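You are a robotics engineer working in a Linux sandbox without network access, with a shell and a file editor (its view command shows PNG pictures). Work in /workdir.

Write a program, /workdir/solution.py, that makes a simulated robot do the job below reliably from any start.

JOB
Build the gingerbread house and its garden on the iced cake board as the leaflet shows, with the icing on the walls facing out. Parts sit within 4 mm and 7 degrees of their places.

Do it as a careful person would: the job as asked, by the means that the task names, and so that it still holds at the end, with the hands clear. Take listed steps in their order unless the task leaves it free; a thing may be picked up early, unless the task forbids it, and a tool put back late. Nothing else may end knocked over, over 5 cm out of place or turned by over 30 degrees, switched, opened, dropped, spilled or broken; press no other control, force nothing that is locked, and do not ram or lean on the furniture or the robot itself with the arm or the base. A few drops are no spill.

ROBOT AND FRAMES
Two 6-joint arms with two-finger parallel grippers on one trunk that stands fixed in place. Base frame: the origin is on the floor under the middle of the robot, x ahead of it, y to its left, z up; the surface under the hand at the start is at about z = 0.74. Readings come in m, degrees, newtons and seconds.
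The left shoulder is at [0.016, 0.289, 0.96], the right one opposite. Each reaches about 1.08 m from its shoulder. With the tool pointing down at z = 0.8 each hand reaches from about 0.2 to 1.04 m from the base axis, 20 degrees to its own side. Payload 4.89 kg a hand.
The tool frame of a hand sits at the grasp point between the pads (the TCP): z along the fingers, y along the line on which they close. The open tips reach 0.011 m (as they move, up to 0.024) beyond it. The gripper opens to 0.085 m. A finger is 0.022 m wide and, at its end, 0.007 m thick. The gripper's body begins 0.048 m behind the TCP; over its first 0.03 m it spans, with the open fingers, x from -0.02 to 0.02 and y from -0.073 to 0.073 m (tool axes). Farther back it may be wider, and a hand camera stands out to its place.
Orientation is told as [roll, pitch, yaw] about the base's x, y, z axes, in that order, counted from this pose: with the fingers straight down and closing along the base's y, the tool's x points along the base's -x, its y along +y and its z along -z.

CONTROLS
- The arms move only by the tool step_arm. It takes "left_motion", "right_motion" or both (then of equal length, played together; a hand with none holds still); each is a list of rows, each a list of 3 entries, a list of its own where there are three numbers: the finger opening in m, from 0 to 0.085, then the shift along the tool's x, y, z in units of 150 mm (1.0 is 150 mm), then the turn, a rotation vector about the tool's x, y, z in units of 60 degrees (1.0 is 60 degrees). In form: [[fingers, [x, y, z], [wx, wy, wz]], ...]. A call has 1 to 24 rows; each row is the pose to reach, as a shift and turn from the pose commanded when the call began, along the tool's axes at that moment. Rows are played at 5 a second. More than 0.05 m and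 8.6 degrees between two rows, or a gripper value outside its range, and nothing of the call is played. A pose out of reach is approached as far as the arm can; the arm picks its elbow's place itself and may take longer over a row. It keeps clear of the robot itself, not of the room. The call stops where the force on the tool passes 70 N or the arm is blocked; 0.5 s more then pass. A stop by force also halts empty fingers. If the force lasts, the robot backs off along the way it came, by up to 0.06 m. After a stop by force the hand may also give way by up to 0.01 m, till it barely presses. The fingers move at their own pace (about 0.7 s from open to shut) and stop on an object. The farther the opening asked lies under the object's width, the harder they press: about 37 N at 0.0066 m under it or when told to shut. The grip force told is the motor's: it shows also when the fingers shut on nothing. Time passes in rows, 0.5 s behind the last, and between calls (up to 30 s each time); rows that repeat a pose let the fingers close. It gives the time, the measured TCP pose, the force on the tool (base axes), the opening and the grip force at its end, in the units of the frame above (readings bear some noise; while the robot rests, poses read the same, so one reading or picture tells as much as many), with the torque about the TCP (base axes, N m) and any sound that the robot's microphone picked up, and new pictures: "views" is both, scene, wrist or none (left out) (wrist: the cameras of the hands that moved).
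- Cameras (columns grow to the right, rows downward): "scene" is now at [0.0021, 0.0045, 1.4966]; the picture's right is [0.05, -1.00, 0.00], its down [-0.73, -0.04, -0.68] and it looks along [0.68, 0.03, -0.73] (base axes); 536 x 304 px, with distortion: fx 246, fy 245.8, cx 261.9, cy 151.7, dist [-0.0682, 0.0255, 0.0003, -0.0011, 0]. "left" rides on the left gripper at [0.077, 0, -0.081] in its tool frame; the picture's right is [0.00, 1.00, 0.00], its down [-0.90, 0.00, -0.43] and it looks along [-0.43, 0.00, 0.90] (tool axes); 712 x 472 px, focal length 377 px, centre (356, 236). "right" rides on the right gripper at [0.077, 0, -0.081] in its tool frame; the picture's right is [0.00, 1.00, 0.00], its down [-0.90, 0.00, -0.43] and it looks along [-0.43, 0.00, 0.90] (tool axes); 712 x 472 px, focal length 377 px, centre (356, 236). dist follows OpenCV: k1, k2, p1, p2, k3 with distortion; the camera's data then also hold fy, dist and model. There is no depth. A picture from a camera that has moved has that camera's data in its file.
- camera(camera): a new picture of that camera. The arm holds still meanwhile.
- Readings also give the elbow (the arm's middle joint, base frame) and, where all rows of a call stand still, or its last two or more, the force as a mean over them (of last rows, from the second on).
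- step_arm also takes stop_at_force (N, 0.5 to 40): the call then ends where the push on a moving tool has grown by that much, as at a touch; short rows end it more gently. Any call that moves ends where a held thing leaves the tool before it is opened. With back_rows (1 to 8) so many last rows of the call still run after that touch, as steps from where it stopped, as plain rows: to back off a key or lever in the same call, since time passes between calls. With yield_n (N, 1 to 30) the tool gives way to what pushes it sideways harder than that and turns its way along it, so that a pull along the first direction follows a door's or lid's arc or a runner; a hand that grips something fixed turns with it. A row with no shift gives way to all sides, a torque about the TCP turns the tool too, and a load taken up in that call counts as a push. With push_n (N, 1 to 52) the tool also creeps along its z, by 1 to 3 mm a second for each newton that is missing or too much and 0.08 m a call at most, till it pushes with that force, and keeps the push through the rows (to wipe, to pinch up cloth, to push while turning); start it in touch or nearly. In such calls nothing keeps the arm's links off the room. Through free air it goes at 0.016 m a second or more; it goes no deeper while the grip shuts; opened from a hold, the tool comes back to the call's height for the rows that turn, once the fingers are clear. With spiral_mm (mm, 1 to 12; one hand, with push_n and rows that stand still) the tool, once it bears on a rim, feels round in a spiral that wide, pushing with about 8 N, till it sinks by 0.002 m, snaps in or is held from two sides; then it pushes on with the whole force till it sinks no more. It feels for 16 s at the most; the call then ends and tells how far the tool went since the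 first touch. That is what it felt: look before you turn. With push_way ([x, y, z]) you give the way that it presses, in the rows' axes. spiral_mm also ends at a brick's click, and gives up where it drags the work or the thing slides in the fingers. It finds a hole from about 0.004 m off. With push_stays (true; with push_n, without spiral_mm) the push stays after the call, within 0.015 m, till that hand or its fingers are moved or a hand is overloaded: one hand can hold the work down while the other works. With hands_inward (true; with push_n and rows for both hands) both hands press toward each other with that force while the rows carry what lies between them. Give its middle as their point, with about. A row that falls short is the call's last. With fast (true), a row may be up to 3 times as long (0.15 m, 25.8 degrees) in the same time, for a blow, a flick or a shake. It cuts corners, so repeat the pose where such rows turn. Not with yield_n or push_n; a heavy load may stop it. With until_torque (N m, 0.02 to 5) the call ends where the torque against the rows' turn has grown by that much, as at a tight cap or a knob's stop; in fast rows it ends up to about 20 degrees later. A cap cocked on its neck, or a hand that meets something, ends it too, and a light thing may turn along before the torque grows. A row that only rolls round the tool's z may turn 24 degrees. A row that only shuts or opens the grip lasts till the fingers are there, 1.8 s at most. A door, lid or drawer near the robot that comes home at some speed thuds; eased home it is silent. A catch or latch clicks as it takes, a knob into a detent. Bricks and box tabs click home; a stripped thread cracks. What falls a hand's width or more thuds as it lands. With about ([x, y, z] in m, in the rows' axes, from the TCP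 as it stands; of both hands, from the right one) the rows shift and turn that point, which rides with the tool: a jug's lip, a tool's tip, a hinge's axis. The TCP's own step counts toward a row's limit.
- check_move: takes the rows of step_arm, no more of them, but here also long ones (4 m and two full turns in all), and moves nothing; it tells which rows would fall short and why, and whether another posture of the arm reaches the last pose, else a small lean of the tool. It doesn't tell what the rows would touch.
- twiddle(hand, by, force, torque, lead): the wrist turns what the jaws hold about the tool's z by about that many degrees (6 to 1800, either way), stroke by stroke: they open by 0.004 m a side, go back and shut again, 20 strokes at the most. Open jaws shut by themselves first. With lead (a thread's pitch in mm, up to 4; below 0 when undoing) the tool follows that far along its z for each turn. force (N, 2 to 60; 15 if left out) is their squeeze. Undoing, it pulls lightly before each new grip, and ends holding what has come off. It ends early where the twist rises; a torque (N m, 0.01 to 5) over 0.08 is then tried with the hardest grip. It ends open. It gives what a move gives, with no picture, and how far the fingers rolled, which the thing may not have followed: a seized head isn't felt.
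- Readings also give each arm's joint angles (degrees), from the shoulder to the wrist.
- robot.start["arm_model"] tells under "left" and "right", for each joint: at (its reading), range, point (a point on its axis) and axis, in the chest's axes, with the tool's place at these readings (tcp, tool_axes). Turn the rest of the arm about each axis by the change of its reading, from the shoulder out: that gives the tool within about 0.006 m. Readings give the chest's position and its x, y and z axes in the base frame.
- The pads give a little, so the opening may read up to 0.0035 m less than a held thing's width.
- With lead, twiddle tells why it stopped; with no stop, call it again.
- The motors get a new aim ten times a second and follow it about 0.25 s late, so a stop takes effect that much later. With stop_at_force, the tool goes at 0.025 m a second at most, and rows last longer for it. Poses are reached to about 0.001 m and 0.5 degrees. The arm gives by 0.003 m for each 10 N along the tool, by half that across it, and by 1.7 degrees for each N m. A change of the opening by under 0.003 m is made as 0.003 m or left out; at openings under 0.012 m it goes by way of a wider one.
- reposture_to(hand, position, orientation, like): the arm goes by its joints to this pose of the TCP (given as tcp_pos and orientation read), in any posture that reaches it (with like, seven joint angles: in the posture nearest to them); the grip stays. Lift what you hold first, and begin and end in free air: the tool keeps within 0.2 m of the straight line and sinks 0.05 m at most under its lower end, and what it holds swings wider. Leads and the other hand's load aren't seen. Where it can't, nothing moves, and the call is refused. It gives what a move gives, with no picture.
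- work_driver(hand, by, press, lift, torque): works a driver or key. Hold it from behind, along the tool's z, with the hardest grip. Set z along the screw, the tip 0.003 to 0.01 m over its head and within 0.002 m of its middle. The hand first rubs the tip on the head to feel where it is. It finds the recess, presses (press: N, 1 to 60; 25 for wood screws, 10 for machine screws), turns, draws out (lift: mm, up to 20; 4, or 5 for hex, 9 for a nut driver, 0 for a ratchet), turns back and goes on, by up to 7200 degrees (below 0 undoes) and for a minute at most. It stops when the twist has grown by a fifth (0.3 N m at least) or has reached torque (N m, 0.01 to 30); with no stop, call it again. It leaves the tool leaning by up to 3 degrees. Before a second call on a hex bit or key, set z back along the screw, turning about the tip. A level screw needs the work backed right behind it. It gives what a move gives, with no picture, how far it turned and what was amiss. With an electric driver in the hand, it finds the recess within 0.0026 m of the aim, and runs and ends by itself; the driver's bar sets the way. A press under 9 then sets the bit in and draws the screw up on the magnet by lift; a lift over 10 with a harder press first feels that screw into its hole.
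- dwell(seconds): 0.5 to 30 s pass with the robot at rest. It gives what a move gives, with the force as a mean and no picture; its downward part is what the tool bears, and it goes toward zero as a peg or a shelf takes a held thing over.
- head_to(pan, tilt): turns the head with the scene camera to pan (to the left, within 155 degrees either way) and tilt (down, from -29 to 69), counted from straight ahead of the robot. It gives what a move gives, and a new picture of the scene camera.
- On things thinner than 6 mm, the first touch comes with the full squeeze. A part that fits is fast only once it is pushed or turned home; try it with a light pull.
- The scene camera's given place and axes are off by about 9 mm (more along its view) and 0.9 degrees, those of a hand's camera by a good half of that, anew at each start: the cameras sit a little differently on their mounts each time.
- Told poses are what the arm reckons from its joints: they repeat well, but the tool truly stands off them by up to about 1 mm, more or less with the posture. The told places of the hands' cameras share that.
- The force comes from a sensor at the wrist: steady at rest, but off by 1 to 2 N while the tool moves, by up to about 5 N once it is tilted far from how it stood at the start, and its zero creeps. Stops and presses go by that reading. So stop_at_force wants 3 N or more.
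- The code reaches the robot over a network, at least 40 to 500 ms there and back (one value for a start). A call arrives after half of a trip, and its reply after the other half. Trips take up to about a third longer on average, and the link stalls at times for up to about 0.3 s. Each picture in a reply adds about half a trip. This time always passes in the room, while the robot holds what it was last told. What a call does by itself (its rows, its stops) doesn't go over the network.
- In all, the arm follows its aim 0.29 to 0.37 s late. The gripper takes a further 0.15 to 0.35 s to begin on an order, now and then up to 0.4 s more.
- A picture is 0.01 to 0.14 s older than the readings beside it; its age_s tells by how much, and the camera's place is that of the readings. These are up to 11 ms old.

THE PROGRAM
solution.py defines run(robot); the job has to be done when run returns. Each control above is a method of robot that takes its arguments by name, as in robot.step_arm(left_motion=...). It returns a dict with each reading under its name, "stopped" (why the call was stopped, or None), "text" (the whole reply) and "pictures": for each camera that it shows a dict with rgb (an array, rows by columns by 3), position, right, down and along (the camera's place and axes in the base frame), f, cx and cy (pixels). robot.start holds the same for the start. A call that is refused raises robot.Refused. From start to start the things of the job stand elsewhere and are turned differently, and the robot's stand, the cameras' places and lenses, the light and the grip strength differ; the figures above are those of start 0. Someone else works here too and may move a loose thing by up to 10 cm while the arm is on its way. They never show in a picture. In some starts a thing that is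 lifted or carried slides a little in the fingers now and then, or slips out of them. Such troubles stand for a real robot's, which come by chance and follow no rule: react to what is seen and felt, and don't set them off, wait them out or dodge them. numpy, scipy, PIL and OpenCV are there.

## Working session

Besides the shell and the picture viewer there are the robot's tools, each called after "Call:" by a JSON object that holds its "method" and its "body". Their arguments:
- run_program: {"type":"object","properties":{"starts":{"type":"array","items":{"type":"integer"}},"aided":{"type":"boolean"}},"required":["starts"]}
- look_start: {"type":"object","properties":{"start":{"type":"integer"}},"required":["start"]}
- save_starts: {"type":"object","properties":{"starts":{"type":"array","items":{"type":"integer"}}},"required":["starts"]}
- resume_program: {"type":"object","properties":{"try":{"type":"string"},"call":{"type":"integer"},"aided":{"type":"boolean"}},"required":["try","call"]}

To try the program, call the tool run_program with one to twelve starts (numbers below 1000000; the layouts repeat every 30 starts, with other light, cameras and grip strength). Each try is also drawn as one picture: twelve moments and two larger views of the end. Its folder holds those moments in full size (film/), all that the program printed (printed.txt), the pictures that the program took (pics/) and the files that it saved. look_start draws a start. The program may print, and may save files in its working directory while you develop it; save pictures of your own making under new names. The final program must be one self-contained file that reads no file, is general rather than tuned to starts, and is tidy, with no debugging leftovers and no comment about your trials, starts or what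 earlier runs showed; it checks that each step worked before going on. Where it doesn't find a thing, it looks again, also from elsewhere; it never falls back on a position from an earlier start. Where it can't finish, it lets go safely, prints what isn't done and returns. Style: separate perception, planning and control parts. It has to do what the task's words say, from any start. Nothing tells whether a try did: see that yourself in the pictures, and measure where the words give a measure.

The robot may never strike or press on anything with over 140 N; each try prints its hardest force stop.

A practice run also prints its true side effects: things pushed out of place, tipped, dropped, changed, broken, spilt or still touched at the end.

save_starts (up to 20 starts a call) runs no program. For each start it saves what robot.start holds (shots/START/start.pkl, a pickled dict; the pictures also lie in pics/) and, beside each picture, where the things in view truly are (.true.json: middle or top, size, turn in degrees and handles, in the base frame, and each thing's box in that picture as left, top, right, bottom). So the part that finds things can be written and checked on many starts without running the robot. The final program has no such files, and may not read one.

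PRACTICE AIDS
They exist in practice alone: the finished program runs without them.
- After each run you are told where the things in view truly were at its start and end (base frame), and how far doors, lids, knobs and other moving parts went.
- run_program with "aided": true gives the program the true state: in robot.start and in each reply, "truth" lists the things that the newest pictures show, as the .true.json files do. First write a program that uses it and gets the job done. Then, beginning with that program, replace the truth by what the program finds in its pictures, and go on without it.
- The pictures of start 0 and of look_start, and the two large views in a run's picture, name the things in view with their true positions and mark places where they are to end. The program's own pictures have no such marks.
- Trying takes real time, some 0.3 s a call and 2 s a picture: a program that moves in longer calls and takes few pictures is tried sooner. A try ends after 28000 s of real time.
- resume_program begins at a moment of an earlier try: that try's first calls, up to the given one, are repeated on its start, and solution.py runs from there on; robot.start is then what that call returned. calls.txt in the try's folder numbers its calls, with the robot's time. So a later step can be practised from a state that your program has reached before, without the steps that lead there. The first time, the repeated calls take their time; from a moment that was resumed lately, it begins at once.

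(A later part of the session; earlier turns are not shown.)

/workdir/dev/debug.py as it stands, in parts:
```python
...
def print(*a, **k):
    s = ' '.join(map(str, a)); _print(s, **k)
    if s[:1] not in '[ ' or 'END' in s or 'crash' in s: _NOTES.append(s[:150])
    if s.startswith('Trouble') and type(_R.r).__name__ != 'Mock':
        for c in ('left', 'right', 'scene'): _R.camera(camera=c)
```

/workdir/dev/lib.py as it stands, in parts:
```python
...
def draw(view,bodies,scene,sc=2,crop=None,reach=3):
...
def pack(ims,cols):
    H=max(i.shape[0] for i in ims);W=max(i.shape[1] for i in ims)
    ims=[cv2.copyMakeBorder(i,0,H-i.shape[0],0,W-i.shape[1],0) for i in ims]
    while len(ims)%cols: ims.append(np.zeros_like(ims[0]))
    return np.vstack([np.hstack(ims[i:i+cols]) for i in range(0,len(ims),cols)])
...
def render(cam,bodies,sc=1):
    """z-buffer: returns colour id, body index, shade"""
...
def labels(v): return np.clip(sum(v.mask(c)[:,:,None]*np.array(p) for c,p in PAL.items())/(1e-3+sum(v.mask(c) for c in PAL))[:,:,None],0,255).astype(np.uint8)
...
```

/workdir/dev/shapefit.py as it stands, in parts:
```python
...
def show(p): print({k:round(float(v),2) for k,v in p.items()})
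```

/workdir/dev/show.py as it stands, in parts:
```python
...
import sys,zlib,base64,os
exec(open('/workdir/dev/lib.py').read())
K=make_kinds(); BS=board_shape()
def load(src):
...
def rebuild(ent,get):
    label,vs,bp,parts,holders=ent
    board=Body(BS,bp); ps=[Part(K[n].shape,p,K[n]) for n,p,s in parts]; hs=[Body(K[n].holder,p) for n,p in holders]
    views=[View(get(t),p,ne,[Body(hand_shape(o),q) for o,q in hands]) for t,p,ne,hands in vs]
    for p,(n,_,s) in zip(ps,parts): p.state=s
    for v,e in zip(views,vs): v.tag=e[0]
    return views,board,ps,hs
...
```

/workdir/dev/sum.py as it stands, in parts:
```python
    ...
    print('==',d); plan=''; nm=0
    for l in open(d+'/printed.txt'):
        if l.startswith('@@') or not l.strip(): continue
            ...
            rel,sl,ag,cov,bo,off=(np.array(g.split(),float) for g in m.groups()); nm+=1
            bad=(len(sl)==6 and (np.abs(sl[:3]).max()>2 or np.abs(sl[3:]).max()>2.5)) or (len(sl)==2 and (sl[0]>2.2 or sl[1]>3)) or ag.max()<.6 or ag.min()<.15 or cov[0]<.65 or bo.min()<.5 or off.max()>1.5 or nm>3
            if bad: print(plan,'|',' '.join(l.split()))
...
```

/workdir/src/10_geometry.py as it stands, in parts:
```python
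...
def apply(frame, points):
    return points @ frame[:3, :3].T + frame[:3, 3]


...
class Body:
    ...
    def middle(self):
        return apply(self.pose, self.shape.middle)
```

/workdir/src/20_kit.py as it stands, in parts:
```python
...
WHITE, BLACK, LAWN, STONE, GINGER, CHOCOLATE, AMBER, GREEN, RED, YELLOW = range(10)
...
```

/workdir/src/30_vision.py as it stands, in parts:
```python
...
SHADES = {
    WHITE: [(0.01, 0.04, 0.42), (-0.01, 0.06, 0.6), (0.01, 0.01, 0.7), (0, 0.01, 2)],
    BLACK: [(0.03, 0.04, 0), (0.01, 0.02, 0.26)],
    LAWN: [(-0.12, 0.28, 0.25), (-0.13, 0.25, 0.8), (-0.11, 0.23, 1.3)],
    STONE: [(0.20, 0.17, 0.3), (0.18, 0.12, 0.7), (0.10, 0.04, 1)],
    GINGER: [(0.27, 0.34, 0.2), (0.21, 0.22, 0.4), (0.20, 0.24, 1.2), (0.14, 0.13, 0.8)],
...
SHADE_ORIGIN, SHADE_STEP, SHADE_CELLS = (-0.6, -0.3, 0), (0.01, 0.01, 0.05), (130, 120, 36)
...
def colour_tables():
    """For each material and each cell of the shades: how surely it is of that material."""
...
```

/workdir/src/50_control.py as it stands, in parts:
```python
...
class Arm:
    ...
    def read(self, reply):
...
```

```bash
cd /workdir; export OMP_NUM_THREADS=1 OPENBLAS_NUM_THREADS=1; ls runs | grep 016; ls runs/016_start105 runs/016_start107 2>&1 | head; sed -i "s|for l in open(d+'/printed.txt'):|for l in (open(d+'/printed.txt') if glob.glob(d+'/printed.txt') else ()):|; s/bo.min()<.5/bo.max()<.6/; s/sl\[0\]>2.2 or sl\[1\]>3)/sl[0]>2.8 or sl[1]>4.2)/" dev/sum.py; python dev/sum.py 016 | cut -c1-210; df -h /workdir | tail -1; free -m
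```

```text
016_start104
016_start105
016_start106
016_start107
016_start108
016_start109
016_start110
016_start111
016_start112
016_start113
016_start114
016_start115
runs/016_start105:
pics
printed.txt
solution.py

runs/016_start107:
pics
printed.txt
solution.py
== /workdir/runs/016_start104
7 chimney right lean 0 | [171 404s c73] rel [ 0.5 -0.2 0.4 0.4 1. -0. ] slid [ 1.4 0.3 -1.1 -0.3 -3.1 0.6] agr 0.76 0.83 cov 0.92 board 0.96 0.95 off 0.3 0.3
9 yellow gumdrop right lean 0 | [202 474s c81] rel [-1.7 0. 22.6 1.5 2.4 -0. ] slid [ 0.5 0.2 0.1 -0.1 -2.7 -0.3] agr 0.73 0.83 cov 0.91 board 0.94 0.95 off 0.5 0.3
9 yellow gumdrop right lean 0 | [207 484s c82] rel [ 0.5 -0.6 0.2 0.9 1.4 0. ] slid [ 1.5 0.1 -0.3 -0.1 -4.3 -0.3] agr 0.70 0.78 cov 0.92 board 0.94 0.94 off 0.5 0.4
17 lollipop right lean 0 | [357 843s c114] rel [-0.1 -1.3 -0.1 -1.3 0.4 -1.8] slid [-0.7 -0.2 0.8 -0.6 2.4 2.8] agr 0.86 0.66 cov 0.67 board 0.97 0.69 off 0.7 0.6
17 lollipop right lean 0 | [362 857s c115] END built 18
17 lollipop right lean 0 | [362 857s c115] END built 18
== /workdir/runs/016_start105
== /workdir/runs/016_start106
0 side wall left lean 0 | [49 166s c58] rel [-0.2 0.3 2.2 0.6 -2.8 -0.1] slid [-3.7 -0.1 -2.2 -0. 2.6 0. ] agr 0.92 0.94 cov 0.97 board 0.93 0.93 off 0.5 0.5
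0 side wall left lean 0 | [51 169s c58] rel [ 0.2 0.5 15.2 0.1 0.1 -0.1] slid [-3.5 -0.2 -2.3 -0.2 2.4 -0. ] agr 0.96 0.96 cov 0.94 board 0.94 0.93 off 0.7 0.6
0 side wall left lean 0 | [56 178s c58] rel [ 0.3 0.2 -0.3 -0.1 -0.1 -0.2] slid [-3.6 -0.3 -2.1 -0.5 2.6 -0. ] agr 0.89 0.92 cov 0.95 board 0.94 0.93 off 0.6 0.6
0 side wall left lean 0 | [59 183s c59] rel [ 0.3 0.4 -0.6 0.3 -0.2 -0.3] slid [0.6 0.5] agr 0.95 0.91 cov 0.96 board 0.91 0.93 off 0.7 0.6
8 green gumdrop right lean 0 | [215 529s c83] rel [ 0.5 0.6 0.1 -0.3 0.1 0. ] slid [-0.2 -0. 0.1 -0.1 -1.8 -0.1] agr 0.00 0.80 cov 0.90 board 0.94 0.91 off 0.1 0.2
11 low tree half right lean 0 | [265 641s c95] rel [ 1.5 1. 20.2 -0.2 -0.3 -0.3] slid [ 0.9 -0.1 0.3 -0.2 0.1 0.1] agr 0.90 0.08 cov 0.46 board 0.89 0.95 off 0.8 0.3
11 low tree half right lean 0 | [270 651s c96] rel [ 0.1 0.3 -0. 0.1 0.2 -0.1] slid [ 1. -0.1 0.3 -0.3 0.1 -0.1] agr 0.83 0.45 cov 0.50 board 0.89 0.91 off 0.9 0.4
17 lollipop right lean 0 | [392 925s c121] rel [-2.7 2.7 -0.2 3.9 1.3 0.3] slid [1.8 4.1] agr 0.19 0.22 cov 0.76 board 0.95 0.89 off 0.6 0.2
17 lollipop right lean 0 | [394 934s c121] END built 18
17 lollipop right lean 0 | [394 934s c121] END built 18
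== /workdir/runs/016_start107
== /workdir/runs/016_start108
11 low tree half right lean 0 | [245 581s c87] rel [ 0.1 1.4 20. -0. 0.1 -0.2] slid [ 0.5 0. -0.3 -0. -0.2 0. ] agr 0.91 0.23 cov 0.49 board 0.93 0.95 off 1.0 0.5
11 low tree half right lean 0 | [250 591s c88] rel [ 0.4 -0.2 0. 0.1 -0.2 -0.3] slid [ 0.3 0.1 -0.4 0. 0.1 0.1] agr 0.86 0.45 cov 0.48 board 0.94 0.94 off 0.9 0.5
13 tall tree half right lean 0 | [288 686s c95]    ! stopped in row 10 (right hand): the force on the tool changed by as much as was asked; the None [-0.2, 1.0, 0.1] [0.0, 0.3, 0.4]
17 lollipop right lean 0 | [376 886s c114] END built 18
17 lollipop right lean 0 | [376 886s c114] END built 18
== /workdir/runs/016_start109
== /workdir/runs/016_start110
9 yellow gumdrop right lean 0 | [207 572s c82] rel [-0.6 0.9 21.9 3.1 5.2 0. ] slid [ 2.2 -0. -0.4 0. -5.9 -0. ] agr 0.38 0.78 cov 0.89 board 0.88 0.93 off 0.4 0.3
9 yellow gumdrop right lean 0 | [209 577s c82] rel [ 1.1 -0.2 21.9 -1.1 -1.4 0. ] slid [ 1.6 -0.1 -0.5 -0. -4. 0. ] agr 0.43 0.78 cov 0.90 board 0.89 0.92 off 0.3 0.3
9 yellow gumdrop right lean 0 | [212 584s c83] rel [-0.4 -0.2 -0.4 0.2 0.2 0. ] slid [ 1.4 -0. -0.4 -0. -4.1 0. ] agr 0.48 0.63 cov 0.92 board 0.90 0.93 off 0.3 0.4
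9 yellow gumdrop right lean 0 | [215 590s c84] rel [-1. 0. -0.7 -0.4 0. -0. ] slid [2.3 0.4] agr 0.72 0.84 cov 0.90 board 0.87 0.90 off 0.3 0.4
14 tall tree half right lean 0 | [308 819s c104] rel [-0. -0.3 0.2 -0.5 1. -0.2] slid [ 2.2 0.2 -0.2 -0.4 -1.3 -0.6] agr 0.84 0.85 cov 1.00 board 0.96 0.93 off 0.6 0.7
16 fence right lean 0 | [343 906s c112]    ! stopped in row 5 (right hand): the force on the tool changed by as much as was asked; the  None [-0.1, -0.5, 0.8] [0.3, -0.5, 0.8]
16 fence right lean 0 | [347 911s c114] rel [-0.5 -0.5 12.2 -1.3 0.2 -0. ] slid [-0.2 0.1 -0.6 0.2 3.5 -0.1] agr 0.75 0.86 cov 0.92 board 0.88 0.92 off 0.4 0.5
16 fence right lean 0 | [351 919s c115] rel [ 0.3 0.2 -0.3 1.7 0.1 -0.1] slid [ 0. 0.1 -0.8 0.2 1.5 0. ] agr 0.68 0.87 cov 0.96 board 0.90 0.93 off 0.4 0.6
16 fence right lean 0 | [354 925s c116] rel [ 0.3 0.8 -0.8 1. -0. -0.2] slid [1. 1.] agr 0.87 0.93 cov 0.96 board 0.89 0.90 off 0.4 0.4
17 lollipop right lean 0 | [380 990s c121] END built 18
17 lollipop right lean 0 | [380 990s c121] END built 18
== /workdir/runs/016_start111
== /workdir/runs/016_start112
search low [' fence:0.40', ' fence:0.40']
3 door gable left lean 0 | [97 290s c56]    ! stopped in row 10 (left hand): the force on the tool changed by as much as was asked; the  None [0.3, 1.0, 0.1] [-0.9, 1.4, -0.6]
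7 chimney right lean 0 | [185 500s c70] rel [-1.2 -0.2 22.5 0.9 2.5 -0. ] slid [ 1.4 0.1 -0.6 -0.4 -2.6 0.2] agr 0.77 0.64 cov 0.84 board 0.95 0.91 off 0.3 0.2
8 green gumdrop right lean 0 | [206 551s c75] rel [ 1.6 -0.7 22.2 -4.2 -7.3 0. ] slid [-1.8 0.1 -0.8 -0. 8.3 0. ] agr 0.60 0.49 cov 0.73 board 0.92 0.89 off 0.5 0.4
8 green gumdrop right lean 0 | [214 571s c78] rel [-1.1 0.9 0.2 -1.6 -0.2 -0. ] slid [1.8 1.7] agr 0.85 0.55 cov 0.81 board 0.93 0.88 off 0.8 0.5
9 yellow gumdrop right lean 0 | [227 603s c81] rel [-0.2 -0.1 20.8 1.5 2.3 -0. ] slid [ 0.3 -0.2 -0.3 0.2 -2.7 0. ] agr 0.70 0.82 cov 0.86 board 0.94 0.91 off 0.2 0.4
9 yellow gumdrop right lean 0 | [232 614s c82] rel [-0.8 0.2 0. 0. 0.4 -0. ] slid [ 0.5 0. -0.5 0.1 -2.7 0. ] agr 0.71 0.82 cov 0.92 board 0.95 0.91 off 0.2 0.5
13 tall tree half right lean 0 | [305 793s c97] rel [-5.5 0.1 72.1 -0.3 5.8 -0.6] slid [ 4.8 0.2 -0.2 0. -5.6 0.3] agr 0.56 0.80 cov 0.75 board 0.92 0.88 off 0.8 0.7
13 tall tree half right lean 0 | [307 798s c98] rel [ 4.5 -0.9 72. -0.5 -3.1 0.6] slid [ 4.4 0. -0.1 -0.5 -2.6 -0. ] agr 0.54 0.74 cov 0.74 board 0.93 0.89 off 1.0 0.8
13 tall tree half right lean 0 | [313 814s c99] rel [-2.5 0.9 1.7 0.5 1.5 0. ] slid [ 4.1 -0.1 -1.5 -0.3 -3.9 0. ] agr 0.77 0.74 cov 0.78 board 0.94 0.87 off 1.0 1.0
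13 tall tree half right lean 0 | [315 820s c101] rel [ 2.2 -0.7 64.4 -0.4 -2.1 -0.1] slid [ 3.5 -0.1 -0.2 -0.6 -1.9 -0.1] agr 0.51 0.75 cov 0.75 board 0.93 0.89 off 0.9 0.8
13 tall tree half right lean 0 | [319 834s c102] rel [ 0.1 0.2 0.3 -0. -0. 0. ] slid [ 3.4 -0.2 -0.6 -0.5 -1.8 -0.3] agr 0.76 0.70 cov 0.80 board 0.92 0.81 off 1.0 1.1
13 tall tree half right lean 0 | [322 840s c103] rel [-0.1 0.3 -0.1 0. -0.3 0. ] slid [0.9 0.4] agr 0.91 0.81 cov 0.96 board 0.93 0.88 off 0.9 0.9
17 lollipop right lean 0 | [397 1031s c119] rel [ 0.3 2.1 -0.1 1.7 -0.2 0.6] slid [-0.6 -0. -1.3 -0.2 -0.8 -0. ] agr 0.87 0.65 cov 0.52 board 0.97 0.84 off 0.6 0.5
17 lollipop right lean 0 | [402 1046s c120] END built 18
17 lollipop right lean 0 | [402 1046s c120] END built 18
== /workdir/runs/016_start113
7 chimney right lean 0 | [176 454s c72] rel [-0.1 0.1 -1.7 -2.3 -2. -0. ] slid [3.1 3.1] agr 0.76 0.90 cov 0.90 board 0.88 0.92 off 0.9 0.9
8 green gumdrop right lean 0 | [190 490s c75] rel [ 1.5 2.5 -2.5 0.4 -0.3 -0. ] slid [-1.3 -0. 2.4 -0. -1.7 -0.1] agr 0.00 0.71 cov 0.92 board 0.89 0.92 off 0.9 0.6
9 yellow gumdrop right lean 0 | [207 528s c79] rel [-0.4 0.5 -0.6 -0.6 0.5 0. ] slid [ 0.3 0. -0.7 -0.1 -1.3 0. ] agr 0.00 0.65 cov 0.96 board 0.88 0.89 off 1.0 0.8
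11 low tree half right lean 0 | [245 612s c87] rel [-0.4 -0.2 20.1 -0.2 0.3 -0.1] slid [ 0.6 -0.1 -0.6 -0. -0.5 -0.1] agr 0.92 0.14 cov 0.45 board 0.96 0.94 off 0.7 0.8
11 low tree half right lean 0 | [248 619s c88] rel [-0.1 0.1 -0.4 -0.1 0.1 0.2] slid [ 0.4 -0. -0.3 -0.1 -0.5 -0.1] agr 0.90 0.48 cov 0.47 board 0.95 0.95 off 0.6 0.8
15 fence right lean 0 | [320 797s c103] rel [-0.9 0.1 17.7 1.5 0.1 0.2] slid [ 2.2 0. -1. -0.1 -1.7 -0.4] agr 0.92 0.95 cov 0.95 board 0.88 0.97 off 0.4 0.4
15 fence right lean 0 | [325 806s c103] rel [ 0.2 0.1 -0.2 0.7 -0.3 -0.1] slid [ 2.1 0.2 -0.7 0.4 -2.2 0. ] agr 0.78 0.87 cov 0.93 board 0.96 0.99 off 0.4 0.5
17 lollipop right lean 0 | [369 907s c113] rel [-0.3 -0.8 -0. 3.3 0.3 -1.3] slid [3.1 3.6] agr 0.71 0.79 cov 0.90 board 0.95 0.90 off 0.6 0.4
17 lollipop right lean 0 | [371 917s c113] END built 18
17 lollipop right lean 0 | [371 917s c113] END built 18
== /workdir/runs/016_start114
4 ridge bar left lean 0 | Trouble: the ridge bar isn't where it was.
6 roof panel left lean 14 | Trouble: the right hand finds no place to watch from.
6 roof panel left lean 14 | Trouble: the right hand finds no place to watch from.
search low [' fence:0.48']
6 roof panel left lean 14 | Trouble: the right hand finds no place to watch from.
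7 chimney right lean 0 | [199 507s c82] pick agr 0.6 cov 0.88 err [-0.5 -0.3 0.5 -0.2 -0. -0.3]
7 chimney right lean 0 | [209 527s c83] rel [ 0.9 -0. -1.4 -1.3 -2.6 0. ] slid [ 0.6 0.2 1. -0.5 0.8 2.8] agr 0.89 0.87 cov 0.88 board 0.96 0.82 off 0.5 0.5
7 chimney right lean 0 | [212 533s c84] rel [ 0.6 -0. -1.1 -1.1 -4.5 -0. ] slid [2.1 4.6] agr 0.86 0.76 cov 0.91 board 0.96 0.84 off 0.6 0.6
8 green gumdrop right lean 0 | [227 567s c87] rel [ 0.2 -0.3 -0.1 0.5 1. 0. ] slid [ 1.3 0.3 -0.4 -0. -3.7 0. ] agr 0.63 0.67 cov 0.89 board 0.85 0.82 off 0.5 0.3
9 yellow gumdrop right lean 0 | [240 595s c91] rel [-1.6 -0.8 21.6 1.6 3. 0. ] slid [ 0.9 0.3 1.1 -0.1 -3.8 -0. ] agr 0.45 0.82 cov 0.90 board 0.90 0.86 off 0.5 0.3
9 yellow gumdrop right lean 0 | [242 599s c92] rel [ 1.6 -0.7 21.8 -3.4 -5.7 0. ] slid [-1.3 0.3 1.5 -0.2 3.2 -0. ] agr 0.47 0.79 cov 0.85 board 0.90 0.88 off 0.5 0.3
9 yellow gumdrop right lean 0 | [250 615s c94] rel [ 0.8 -0.2 0. 0.3 1.5 -0. ] slid [0.9 1.5] agr 0.85 0.88 cov 0.93 board 0.89 0.86 off 0.6 0.2
14 tall tree half right lean 14 | [338 808s c111] rel [-1.7 -0.9 72.4 0.4 2.3 0.1] slid [ 2.6 0.5 -0.8 0.5 -2.3 0.1] agr 0.87 0.88 cov 0.93 board 0.93 0.71 off 0.4 0.3
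17 lollipop right lean 0 | [408 965s c125] END built 17
17 lollipop right lean 0 | Trouble: the ridge bar isn't where it was.
17 lollipop right lean 0 | Trouble: the right hand finds no place to watch from.
17 lollipop right lean 0 | Trouble: the right hand finds no place to watch from.
17 lollipop right lean 0 | Trouble: the right hand finds no place to watch from.
17 lollipop right lean 0 | [408 965s c125] END built 17
== /workdir/runs/016_start115
/dev/vda        252G  2.7G   79G   4% /
               total        used        free      shared  buff/cache   available
Mem:            3984         376        3518          13         314        3607
Swap:              0           0           0
```

```bash
cd /workdir; for s in 105 107 109 111 115; do echo == $s; tail -n 4 runs/016_start$s/printed.txt | cut -c1-200; ls runs/016_start$s/pics | tail -1; done; dmesg 2>/dev/null | tail -20; grep -v '^@@' runs/016_start114/printed.txt | grep -A14 "PLAN 4" | cut -c1-200 | head -24; ls -la --time-style=full-iso runs/016*/printed.txt
```

```text
== 105
[5 16s c4] calib left [ 4.7  3.1  0.1  0.3 -0.2 -0.1] board [549.8 -24.  748.2   0.   -0.  -89.2] 0.9
[13 45s c5] calib right [-1.7 -0.8 -2.5 -0.  -0.3 -0.6] board [549.7 -24.  748.3   0.   -0.  -88.9] 0.9
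025_right.png
== 107
[5 15s c3] calib left [  4.9  -0.2 -11.8   0.5   0.2  -0.5] board [629.6 -20.2 748.4   0.   -0.  -90.1] 0.89
[13 42s c4] calib right [ -6.4  -0.3 -12.4   0.5  -0.   -0.2] board [629.8 -19.9 748.4   0.   -0.  -90. ] 0.92
025_right.png
== 109
[5 13s c3] calib left [ 2.4 -3.8  4.6 -0.1  0.  -0.1] board [572.9 -56.2 748.3  -0.   -0.  176.3] 0.89
[13 37s c5] calib right [-3.2  5.  -0.2 -0.2 -0.1 -0.3] board [573.  -56.6 748.3  -0.   -0.  176.5] 0.9
024_right.png
== 111
[5 14s c3] calib left [-1.3  0.3  4.9  0.3  0.3  0.1] board [653.7  84.2 748.1  -0.   -0.  178.9] 0.94
[13 36s c5] calib right [ 4.6  0.6  7.3  0.2  0.1 -0.1] board [653.6  83.8 748.1   0.   -0.  179.1] 0.94
024_right.png
== 115
[5 13s c3] calib left [-1.7 -1.1 10.1 -0.7 -0.2  0.4] board [678.8  41.3 748.5  -0.    0.  -89.3] 0.62
[13 39s c4] calib right [ 1.   5.1  1.7 -0.4  0.1  0.1] board [685.1  35.4 748.5   0.    0.  -88.6] 0.89
024_right.png
[99 266s c58] PLAN 4 ridge bar left lean 0 at [-0.  0. 31.] rolls -3 -69 cost 4.5
Trouble: the ridge bar isn't where it was.
[112 295s c60] search 4 roof p:0.96 ridge :0.79
[112 295s c60] PLAN 4 ridge bar left lean 0 at [-0.  0. 31.] rolls -2 -69 cost 4.6
[119 310s c60]    pick agr 0.91 cov 0.99 err [-0.6 -0.5  0.1  0.2 -0.1  0.3]
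[120 312s c60]    fingers 14.85 16.1 2.0
[122 315s c60]    fingers 14.85 16.1 2.6
[126 324s c61]    rel [-0.4 -0.2 24.3  0.1 -0.3  0.1] slid [ 1.6  0.  -1.4  0.  -0.7 -0. ] agr 0.81 0.92 cov 0.90 board 0.86 0.88 off 0.4 0.2
[131 334s c62]    rel [-0.5 -0.1 -0.4  0.   0.2  0.1] slid [ 1.5  0.2 -1.3  0.1 -0.7 -0. ] agr 0.75 0.63 cov 0.89 board 0.89 0.88 off 0.5 0.4
[134 339s c63]    rel [-0.2 -0.1 -0.6  0.  -0.   0. ] slid [0.9 0.2] agr 0.95 0.78 cov 0.95 board 0.88 0.87 off 0.5 0.6
[134 339s c63] PLAN 5 roof panel left lean 0 at [-0.  0. 32.] rolls 92 -66 cost 5.8
[140 357s c63]    pick agr 0.92 cov 0.97 err [ 0.1  0.2  0.1  0.2  0.1 -0. ]
[141 359s c64]    fingers 20.85 21.7 1.4
[143 362s c64]    fingers 20.85 21.7 1.9
[145 366s c64]    fingers 20.85 21.7 2.4
[149 380s c65]    rel [-1.  -0.3 27.   0.5  0.1  0. ] slid [-0.  -0.2 -0.4 -0.5  0.2  0. ] agr 0.91 0.83 cov 0.97 board 0.95 0.88 off 0.5 0.7
[153 389s c66]    rel [ 1.2 -0.4 -0.  -0.1  0.3 -0.1] slid [-0.4 -0.  -0.5 -0.4  1.   0.1] agr 0.80 0.52 cov 0.96 board 0.95 0.89 off 0.5 0.8
[156 395s c67]    rel [ 1.2 -1.2 -0.4  0.1 -0.1  0.1] slid [1.8 0.4] agr 0.82 0.66 cov 0.99 board 0.96 0.87 off 0.5 0.8
-rw-r--r-- 1 agent agent 315387 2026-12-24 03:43:17.990985199 +0000 runs/016_start104/printed.txt
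-rw-r--r-- 1 agent agent    206 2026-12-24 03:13:30.362909800 +0000 runs/016_start105/printed.txt
-rw-r--r-- 1 agent agent 335953 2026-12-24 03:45:04.782989704 +0000 runs/016_start106/printed.txt
-rw-r--r-- 1 agent agent    220 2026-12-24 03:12:55.866908345 +0000 runs/016_start107/printed.txt
-rw-r--r-- 1 agent agent 323329 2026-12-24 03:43:51.946986631 +0000 runs/016_start108/printed.txt
-rw-r--r-- 1 agent agent    207 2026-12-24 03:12:55.974908350 +0000 runs/016_start109/printed.txt
-rw-r--r-- 1 agent agent 334159 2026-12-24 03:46:15.914992704 +0000 runs/016_start110/printed.txt
-rw-r--r-- 1 agent agent    208 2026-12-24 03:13:19.074909324 +0000 runs/016_start111/printed.txt
-rw-r--r-- 1 agent agent 347691 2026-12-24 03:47:20.698995436 +0000 runs/016_start112/printed.txt
-rw-r--r-- 1 agent agent 323614 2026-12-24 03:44:34.622988431 +0000 runs/016_start113/printed.txt
-rw-r--r-- 1 agent agent 342763 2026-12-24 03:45:25.878990593 +0000 runs/016_start114/printed.txt
-rw-r--r-- 1 agent agent    208 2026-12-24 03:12:51.182908147 +0000 runs/016_start115/printed.txt
```

```bash
cd /workdir; rm -f v/a.png; ls runs/016_start115/pics/*.png | head -30; python - <<'E'
import cv2,glob,numpy as np
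fs=sorted(glob.glob('runs/016_start115/pics/*left.png'))[1:5]+sorted(glob.glob('runs/016_start115/pics/*right.png'))[1:3]
ims=[cv2.resize(cv2.imread(f),None,fx=.7,fy=.7,interpolation=cv2.INTER_AREA) for f in fs]
cv2.imwrite('v/a.png',np.vstack([np.hstack(ims[:3]),np.hstack(ims[3:])]))
E
```

```text
runs/016_start115/pics/000_left.png
runs/016_start115/pics/000_right.png
runs/016_start115/pics/000_scene.png
runs/016_start115/pics/002_left.png
runs/016_start115/pics/003_left.png
runs/016_start115/pics/005_left.png
runs/016_start115/pics/006_left.png
runs/016_start115/pics/008_left.png
runs/016_start115/pics/009_left.png
runs/016_start115/pics/011_left.png
runs/016_start115/pics/012_left.png
runs/016_start115/pics/013_right.png
runs/016_start115/pics/015_right.png
runs/016_start115/pics/016_right.png
runs/016_start115/pics/018_right.png
runs/016_start115/pics/019_right.png
runs/016_start115/pics/021_right.png
runs/016_start115/pics/022_right.png
runs/016_start115/pics/024_right.png
```

View /workdir/v/a.png

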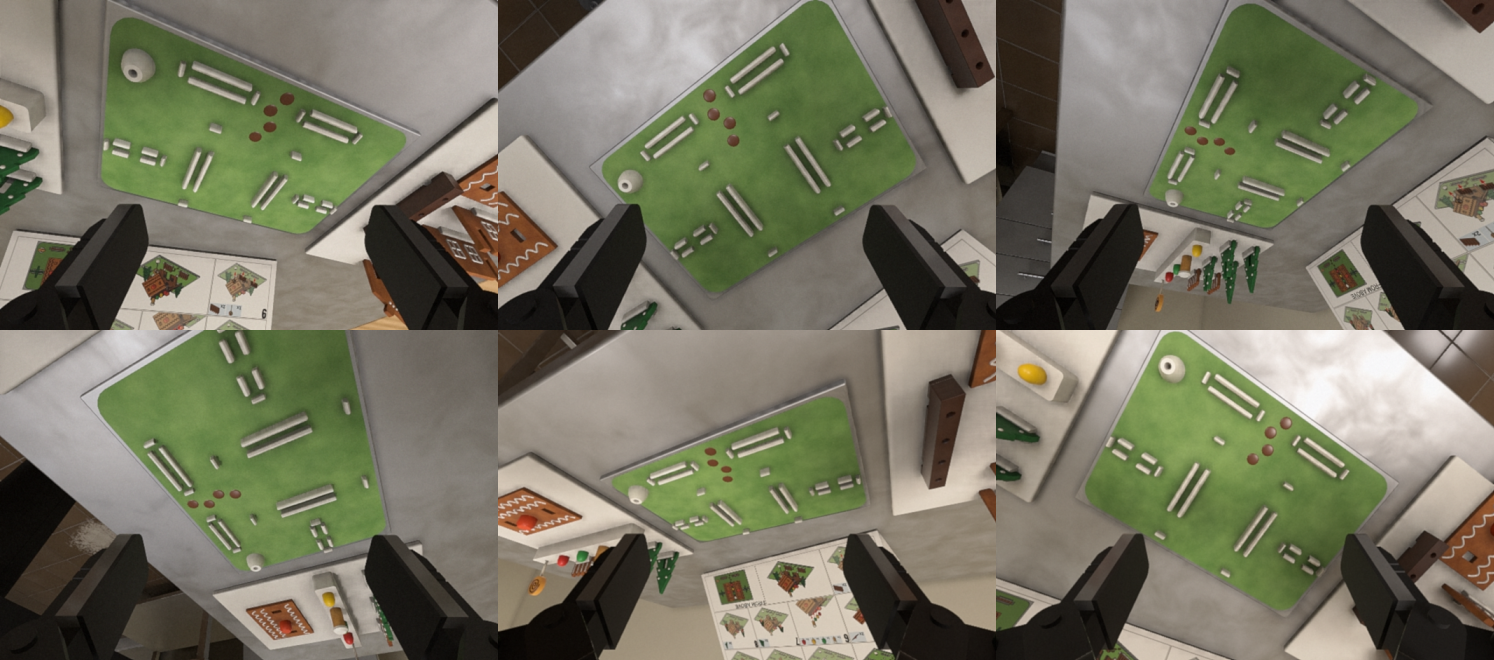

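```bash
cd /workdir; export OMP_NUM_THREADS=1 OPENBLAS_NUM_THREADS=1; cat > dev/tr.py <<'E'
"""estimates against the truth in aided runs"""
import sys; _a=sys.argv[1:]; _n=__name__; __name__='x'
exec(open('/workdir/dev/show.py').read()); __name__=_n
NM={'ridge bar':'chocolate ridge bar','chimney':'wafer chimney','lollipop':'swirl lollipop'}
def truth_of(log,calls,name,mid):
    nm='gumdrop' if 'gumdrop' in name else NM.get(name,name); T=[]
    for c in calls:
        t=log[c][3].get('truth') or []
        T+=[x for x in (t['things'] if isinstance(t,dict) else t) if x['name']==nm]
    T=[t for t in T if np.linalg.norm(np.array(t['centre'])-mid)<.015]
    return min(T,key=lambda t:np.linalg.norm(np.array(t['centre'])-mid)) if T else None
def runs(a): return [os.path.basename(d) for p in a for d in sorted(glob.glob(f'/workdir/runs/{p}*')) if '@@' in open(d+'/printed.txt').read()]
if __name__=='__main__':
    E={}
    for r in runs(_a):
        log,SN,get=load(r)
        for label,vs,bp,parts,holders in SN:
            if not label.startswith('measure'): continue
            calls=[int(v[0].split('_')[0]) for v in vs]
            for n,p,s in parts:
                if s!='held': continue
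                mid=apply(p,K[n].shape.middle); t=truth_of(log,calls,n,mid); tb=truth_of(log,calls,'iced cake board',bp[:3,3])
                if t is None: continue
                e=(mid-t['centre'])*1000; tilt=np.degrees(np.arccos(min(1,p[2,2]))); E.setdefault(n,[]).append([*e,tilt-t['tilt']])
                if np.hypot(*e[:2])>2 or abs(tilt-t['tilt'])>2.5: print(r,calls,n,e,'tilt',round(tilt,1),t['tilt'])
    for n,e in E.items(): e=np.array(e); print(f'{n:16}',len(e),'mean',e.mean(0),'sd',e.std(0),'max',np.abs(e).max(0))
E
python dev/tr.py 015 016
```

```text
015_start100 [234, 233] red gumdrop [0.57 0.04 0.03] tilt 0.3 3
015_start101 [186, 185] green gumdrop [ 0.33 -1.22  0.53] tilt 8.8 1
015_start101 [188, 187] green gumdrop [-0.17 -0.25  1.12] tilt 10.7 8
016_start104 [202, 201] yellow gumdrop [-0.04  0.17  0.16] tilt 2.9 0
016_start106 [249, 248] red gumdrop [ 0.76 -0.22  0.38] tilt 0.5 3
016_start110 [191, 190] green gumdrop [-0.5   0.07  0.4 ] tilt 0.3 3
016_start110 [207, 206] yellow gumdrop [ 0.11 -0.17  0.44] tilt 6.1 1
016_start110 [209, 208] yellow gumdrop [-0.14 -0.42  0.61] tilt 1.8 6
016_start110 [212, 211] yellow gumdrop [-0.   -0.17  0.58] tilt 0.3 4
016_start112 [206, 205] green gumdrop [-0.05 -1.18  0.53] tilt 8.5 1
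016_start112 [232, 231] yellow gumdrop [-0.27 -0.27  0.66] tilt 0.4 3
016_start112 [305, 304] tall tree half [-0.06  1.31 -0.33] tilt 5.8 1
016_start114 [242, 241] yellow gumdrop [-0.39 -0.59  0.36] tilt 6.6 4
side wall        48 mean [-0.16 -0.06 -0.18  0.11] sd [0.42 0.37 0.44 0.36] max [1.06 1.01 1.11 0.79]
window gable     22 mean [-0.21 -0.15 -0.05  0.14] sd [0.38 0.27 0.33 0.32] max [0.76 0.74 0.64 0.79]
door gable       22 mean [-0.35  0.15 -0.04  0.12] sd [0.43 0.6  0.31 0.18] max [1.02 1.54 0.81 0.46]
ridge bar        22 mean [-0.04  0.02  0.16 -0.04] sd [0.53 0.42 0.45 0.43] max [0.93 0.81 0.88 0.82]
roof panel       42 mean [-0.2   0.05 -0.02  0.02] sd [0.42 0.36 0.43 0.34] max [1.06 0.68 1.1  0.76]
chimney          22 mean [-0.23 -0.27  0.92  0.02] sd [0.34 0.6  0.77 1.12] max [0.85 1.03 2.14 2.1 ]
green gumdrop    24 mean [-0.05 -0.1   0.56  0.82] sd [0.57 0.46 0.59 2.44] max [1.95 1.22 1.86 7.75]
yellow gumdrop   24 mean [-0.14 -0.17  0.67  0.08] sd [0.38 0.34 0.47 2.18] max [1.01 0.76 1.64 5.08]
red gumdrop      22 mean [-0.15  0.08  0.71 -0.29] sd [0.44 0.36 0.43 1.12] max [1.08 0.69 1.62 2.67]
low tree half    44 mean [-0.22  0.04  0.01  0.06] sd [0.47 0.4  0.43 0.46] max [1.46 0.8  1.09 1.26]
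tall tree half   28 mean [-0.21  0.15  0.12  0.07] sd [0.41 0.51 0.47 1.15] max [0.84 1.31 1.06 4.81]
lollipop         22 mean [0.08 0.15 0.04 0.2 ] sd [0.4  0.38 0.38 0.69] max [0.91 0.84 0.86 1.74]
```

```bash
cd /workdir; export OMP_NUM_THREADS=1 OPENBLAS_NUM_THREADS=1; rm -f v/a.png; cat > /tmp/d.py <<'E'
import sys; __name__='x'
exec(open('/workdir/dev/show.py').read())
ims=[]
for r,c,w in (('015_start101',186,90),('016_start110',207,90),('016_start112',305,180),('016_start106',265,180)):
    log,SN,get=load(r); ent=min((e for e in SN if e[1]),key=lambda e:abs(max(int(v[0].split('_')[0]) for v in e[1])-c))
    views,board,ps,hs=rebuild(ent,get); p=[p for p in ps if p.state=='held'][0]
    for v in views:
        a=draw(v,[p],[board]+ps+hs,360/w,(p.middle(),w,w)); ims.append(a)
        rgb=v.rgb; v.rgb=labels(v)[:,:,::-1]/170; ims.append(draw(v,[],[],360/w,(p.middle(),w,w))); v.rgb=rgb
cv2.imwrite('/workdir/v/a.png',pack(ims,4))
E
python /tmp/d.py
```

```text
(no output)
```

View /workdir/v/a.png

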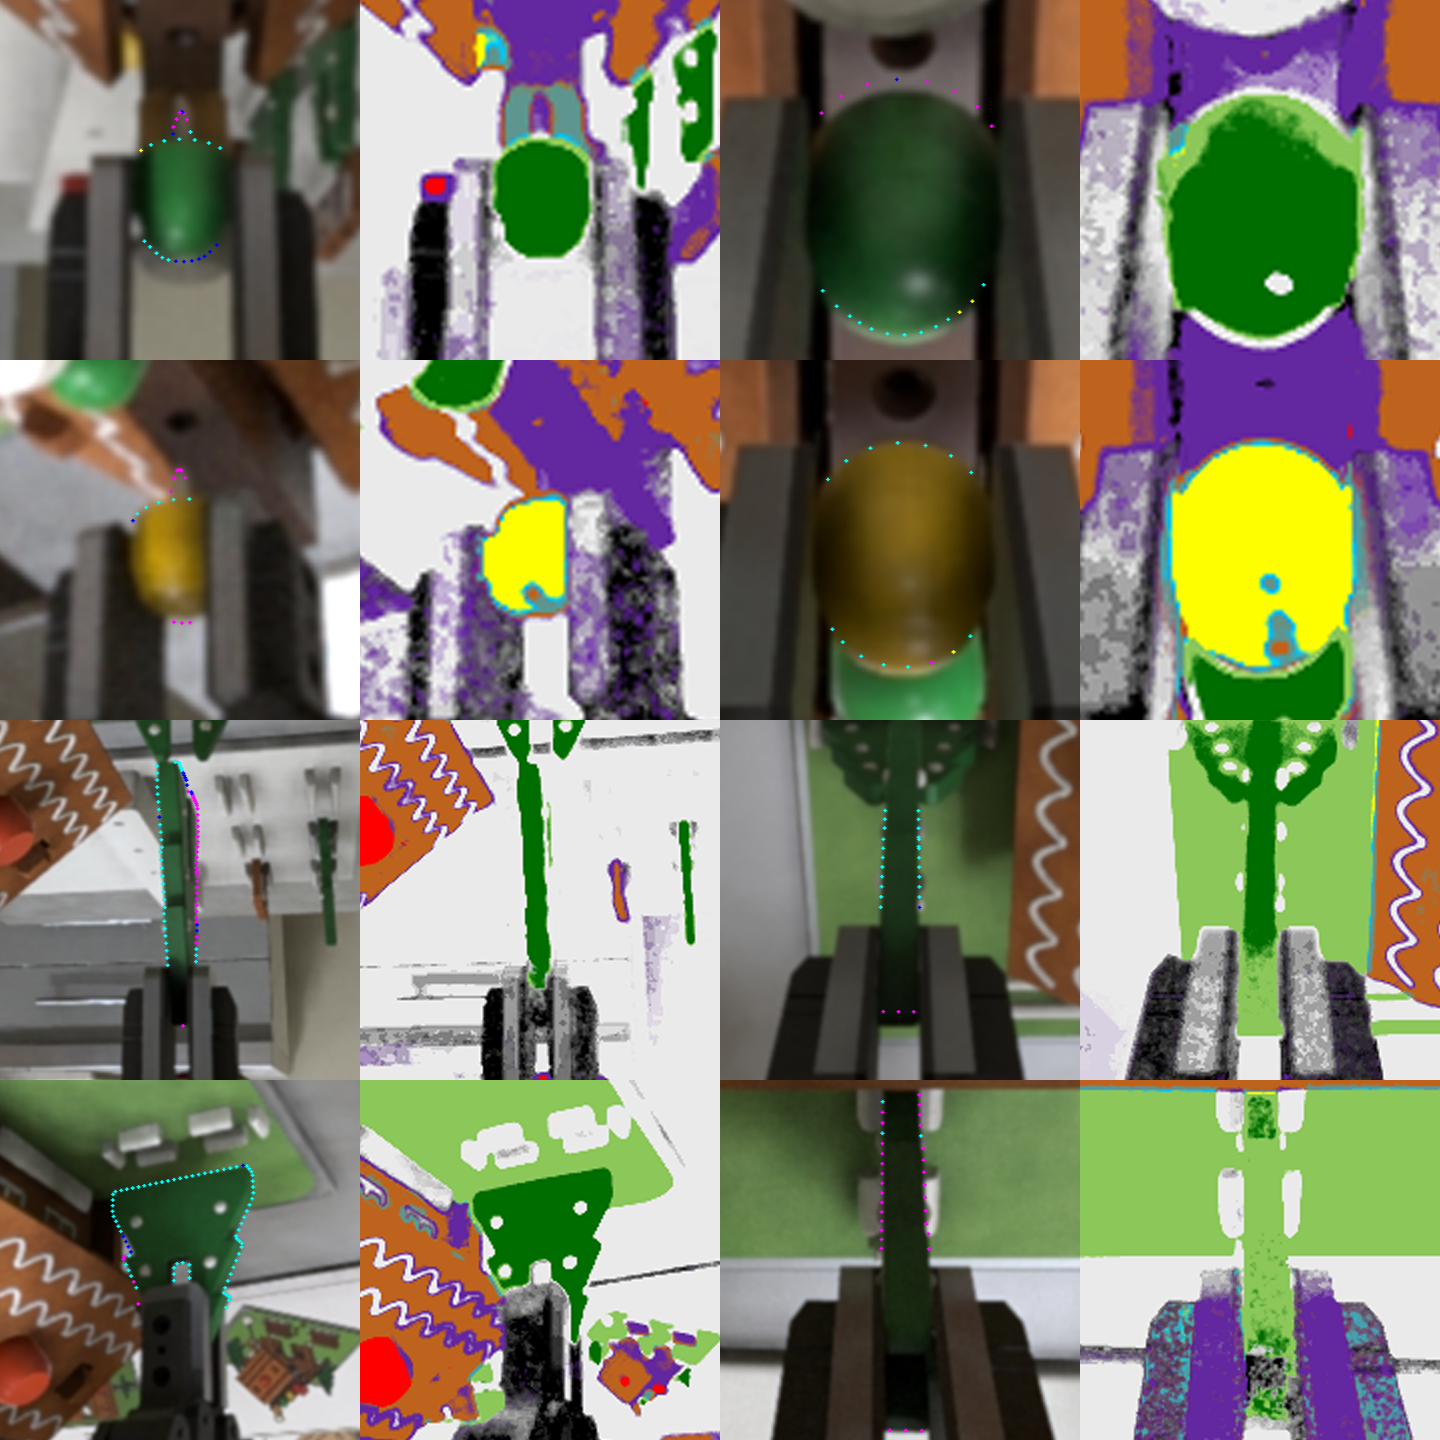

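```bash
cd /workdir; export OMP_NUM_THREADS=1 OPENBLAS_NUM_THREADS=1; rm -f v/a.png; cat > dev/col3.py <<'E'
import sys; __name__='x'
exec(open('/workdir/dev/tr.py').read())
rng=np.random.default_rng(0); D=[]
for ri,r in enumerate(runs(_a)):
    log,SN,get=load(r)
    for k,ent in enumerate(SN):
        if (k+ri)%3 and ent[0] not in('search',): continue
        try: views,board,ps,hs=rebuild(ent,get)
        except KeyError: continue
        for v in views:
            col,own,sh=render(v,[board]+ps+hs+v.hands)
            for c in range(10):
                m=cv2.erode((col==c).astype(np.uint8),np.ones((5,5) if c!=BLACK else (25,25),np.uint8))>0
                if c in(LAWN,GINGER,GREEN): m&=cv2.erode((col==c).astype(np.uint8),np.ones((15,15),np.uint8))==0
                px=v.rgb[m]
                if len(px): px=px[rng.permutation(len(px))[:int(np.sqrt(len(px))*1.5)]]; D.append(np.c_[px,np.full(len(px),c),np.full(len(px),ri)])
D=np.vstack(D).astype(np.float32); np.save('/tmp/col3.npy',D); print(D.shape)
E
time python dev/col3.py 015 016; cat > /tmp/e.py <<'E'
exec(open('/workdir/dev/lib.py').read())
D=np.load('/tmp/col3.npy'); r,g,b,c,_=D.T
S=np.c_[(r-g)/(r+g+.08),(g-b)/(g+b+.08),np.maximum(r,g)]
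cells=np.ravel_multi_index(((S-SHADE_ORIGIN)/SHADE_STEP+.5).astype(int).T,SHADE_CELLS,mode='clip'); T=colour_tables()
N='WHITE BLACK LAWN STONE GINGER CHOC AMBER GREEN RED YELLOW'.split(); ims=[]
for a in range(10):
    print(f'{N[a]:7}',(c==a).sum(),np.array([T[k][cells[c==a]].mean()/T[k].max() for k in range(10)]))
for a in (LAWN,GREEN,GINGER,CHOCOLATE,BLACK):
    for i,j,ri,rj in ((0,2,(-.5,.5),(0,1.3)),(1,2,(-.2,.8),(0,1.3))):
        H=np.histogram2d(S[c==a,j],S[c==a,i],100,(rj,ri))[0]; im=cv2.applyColorMap((np.log1p(H)/np.log1p(H.max())*255).astype(np.uint8),cv2.COLORMAP_VIRIDIS); im=cv2.resize(im,(300,300),interpolation=0)
        for t in np.arange(-.5,.8,.1): x=int((t-ri[0])/(ri[1]-ri[0])*300); cv2.line(im,(x,0),(x,300 if abs(t)<.01 else 8),(255,255,255))
        for t in np.arange(0,1.3,.1): y=int(t/1.3*300); cv2.line(im,(0,y),(8,y),(255,255,255))
        P=np.array(SHADES[a]); cv2.polylines(im,[np.c_[(P[:,i]-ri[0])/(ri[1]-ri[0])*300,P[:,j]/1.3*300].astype(np.int32)],False,(0,0,255)); cv2.putText(im,N[a],(20,290),0,.6,(255,255,255)); ims.append(im)
cv2.imwrite('/workdir/v/a.png',pack(ims[::2]+ims[1::2],5))
E
python /tmp/e.py
```

```text
(528153, 5)
WHITE   63297 [0.96 0.02 0.   0.01 0.01 0.01 0.   0.   0.   0.  ]
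BLACK   187578 [0.29 0.65 0.01 0.02 0.01 0.06 0.   0.   0.   0.  ]
LAWN    85813 [0.   0.   0.99 0.01 0.01 0.   0.   0.   0.   0.  ]
STONE   11234 [0.03 0.   0.   0.97 0.43 0.53 0.01 0.   0.   0.  ]
GINGER  73807 [0.05 0.   0.   0.89 0.86 0.08 0.05 0.   0.   0.  ]
CHOC    37419 [0.03 0.01 0.   0.78 0.1  0.86 0.02 0.   0.   0.  ]
AMBER   8849 [0.   0.   0.   0.51 0.94 0.   0.94 0.   0.   0.01]
GREEN   28455 [0.09 0.   0.05 0.   0.   0.   0.   0.86 0.   0.  ]
RED     23229 [0.01 0.   0.   0.03 0.01 0.01 0.   0.   0.98 0.  ]
YELLOW  8472 [0.   0.   0.   0.01 0.02 0.   0.05 0.   0.   0.95]
real	0m45.013s
user	0m41.307s
sys	0m0.943s
```

View /workdir/v/a.png

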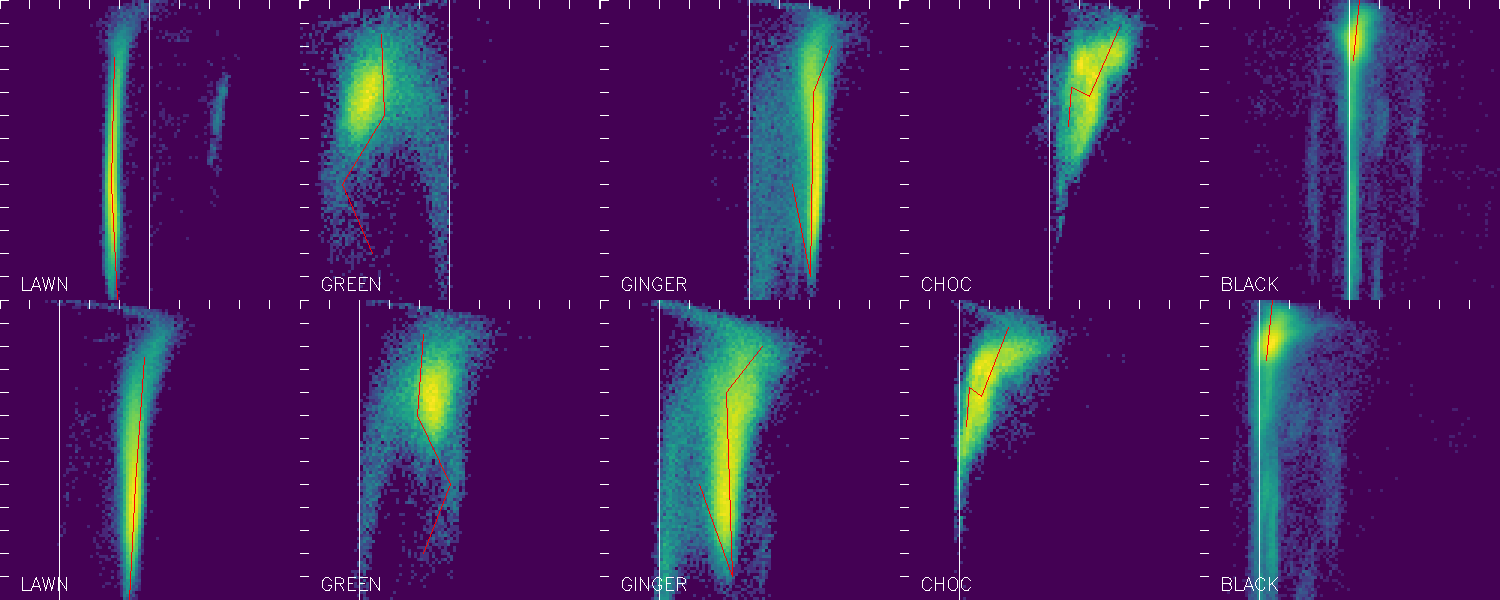

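```bash
cd /workdir; export OMP_NUM_THREADS=1 OPENBLAS_NUM_THREADS=1; cat > /tmp/f.py <<'E'
exec(open('/workdir/dev/lib.py').read())
D=np.load('/tmp/col3.npy'); rng=np.random.default_rng(0); r,g,b,c,_=D.T
S=np.c_[(r-g)/(r+g+.08),(g-b)/(g+b+.08),np.maximum(r,g)]; c=c.astype(int)
ok=np.ones(len(c),bool)
ok&=~((c==BLACK)&((S[:,2]>.38)|(S[:,1]>.16)|(abs(S[:,0]-.02)>.07)))
ok&=~((c==GREEN)&(S[:,0]>-.14)&(S[:,2]>.45)); ok&=~((c==GINGER)&(S[:,0]<.12)&(S[:,2]>.35)); ok&=~((c==WHITE)&((S[:,0]>.1)|(S[:,2]<.25)))
idx=np.concatenate([rng.permutation(np.flatnonzero(ok&(c==k)))[:n] for k,n in ((WHITE,12000),(BLACK,7000),(LAWN,7000),(GINGER,9000),(CHOCOLATE,5000),(AMBER,3000),(GREEN,7000),(RED,3000),(YELLOW,3000))])
W=np.float32([1,1,.15]); P=S[idx]*W; c=c[idx]
L={k:np.array(v,np.float32) for k,v in SHADES.items() if k!=STONE}
L[GREEN]=np.float32([(-.17,.27,.1),(-.21,.17,.4),(-.28,.25,.4),(-.36,.3,.8),(-.26,.21,1.1)]); L[CHOCOLATE]=np.float32([(.23,.16,.12),(.13,.07,.42),(.07,.03,.38),(.08,.02,.65)]); L[LAWN][0,2]=.33
L0={k:v.copy() for k,v in L.items()}
def dist(n):
    n=n*W; d=np.inf
    for a,b in zip(n,n[1:]):
        s=np.clip((P-a)@(b-a)/np.sum((b-a)**2),0,1)[:,None]; d=np.minimum(d,np.linalg.norm(P-a-s*(b-a),axis=1))
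    return d
Dm=np.full((10,len(P)),9,np.float32)
for k in L: Dm[k]=dist(L[k])
block_=np.zeros_like(Dm); block_[c,np.arange(len(c))]=9; block_[AMBER,c==GINGER]=9
def own(): return np.clip(.5+((Dm+block_).min(0)-Dm[c,np.arange(len(c))])/.09,0,1)
def score(): return own().mean()-sum((((L[k]-L0[k])*W)**2).sum() for k in L)*.25
best=score(); o=own(); print(best,[round(float(o[c==k].mean()),3) for k in L])
for step in (.02,.01,.01):
    for k in L:
        for i in range(len(L[k])):
            for j in range(3):
                for s in (1,-1):
                    old=L[k][i,j]; od=Dm[k].copy(); L[k][i,j]+=s*step*(5 if j==2 else 1); Dm[k]=dist(L[k]); sc=score()
                    if sc>best and L[k][i,2]>=0: best=sc; break
                    L[k][i,j]=old; Dm[k]=od
    o=own(); print(best,[round(float(o[c==k].mean()),3) for k in L])
for k in L: print(k,[tuple(round(float(x),2) for x in p) for p in L[k]])
E
python /tmp/f.py
```

```text
0.91729504 [0.971, 0.725, 0.978, 0.93, 0.849, 0.918, 0.955, 0.971, 0.946]
0.94216955 [0.969, 0.914, 0.984, 0.944, 0.817, 0.964, 0.966, 0.976, 0.956]
0.94803536 [0.973, 0.943, 0.982, 0.945, 0.834, 0.966, 0.971, 0.977, 0.956]
0.9491217 [0.968, 0.959, 0.982, 0.943, 0.841, 0.971, 0.972, 0.977, 0.959]
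0 [(0.04, 0.08, 0.62), (0.02, 0.07, 0.7), (0.0, 0.02, 0.65), (0.0, 0.01, 2.0)]
1 [(0.04, 0.07, 0.05), (0.0, -0.01, 0.21)]
2 [(-0.1, 0.28, 0.33), (-0.12, 0.25, 0.75), (-0.11, 0.23, 1.3)]
4 [(0.28, 0.33, 0.15), (0.2, 0.2, 0.6), (0.21, 0.24, 1.2), (0.15, 0.14, 0.8)]
5 [(0.23, 0.16, 0.02), (0.12, 0.07, 0.37), (0.1, 0.05, 0.43), (0.07, 0.0, 0.65)]
6 [(0.17, 0.3, 0.4), (0.15, 0.26, 0.85), (0.16, 0.34, 1.55)]
7 [(-0.19, 0.27, 0.05), (-0.18, 0.15, 0.3), (-0.28, 0.25, 0.4), (-0.36, 0.3, 0.8), (-0.26, 0.21, 1.1)]
8 [(0.47, 0.34, 0.6), (0.36, 0.12, 1.35), (0.48, 0.05, 1.1), (0.39, 0.03, 0.6)]
9 [(0.08, 0.43, 0.75), (0.09, 0.65, 1.2), (0.05, 0.49, 1.5)]
```

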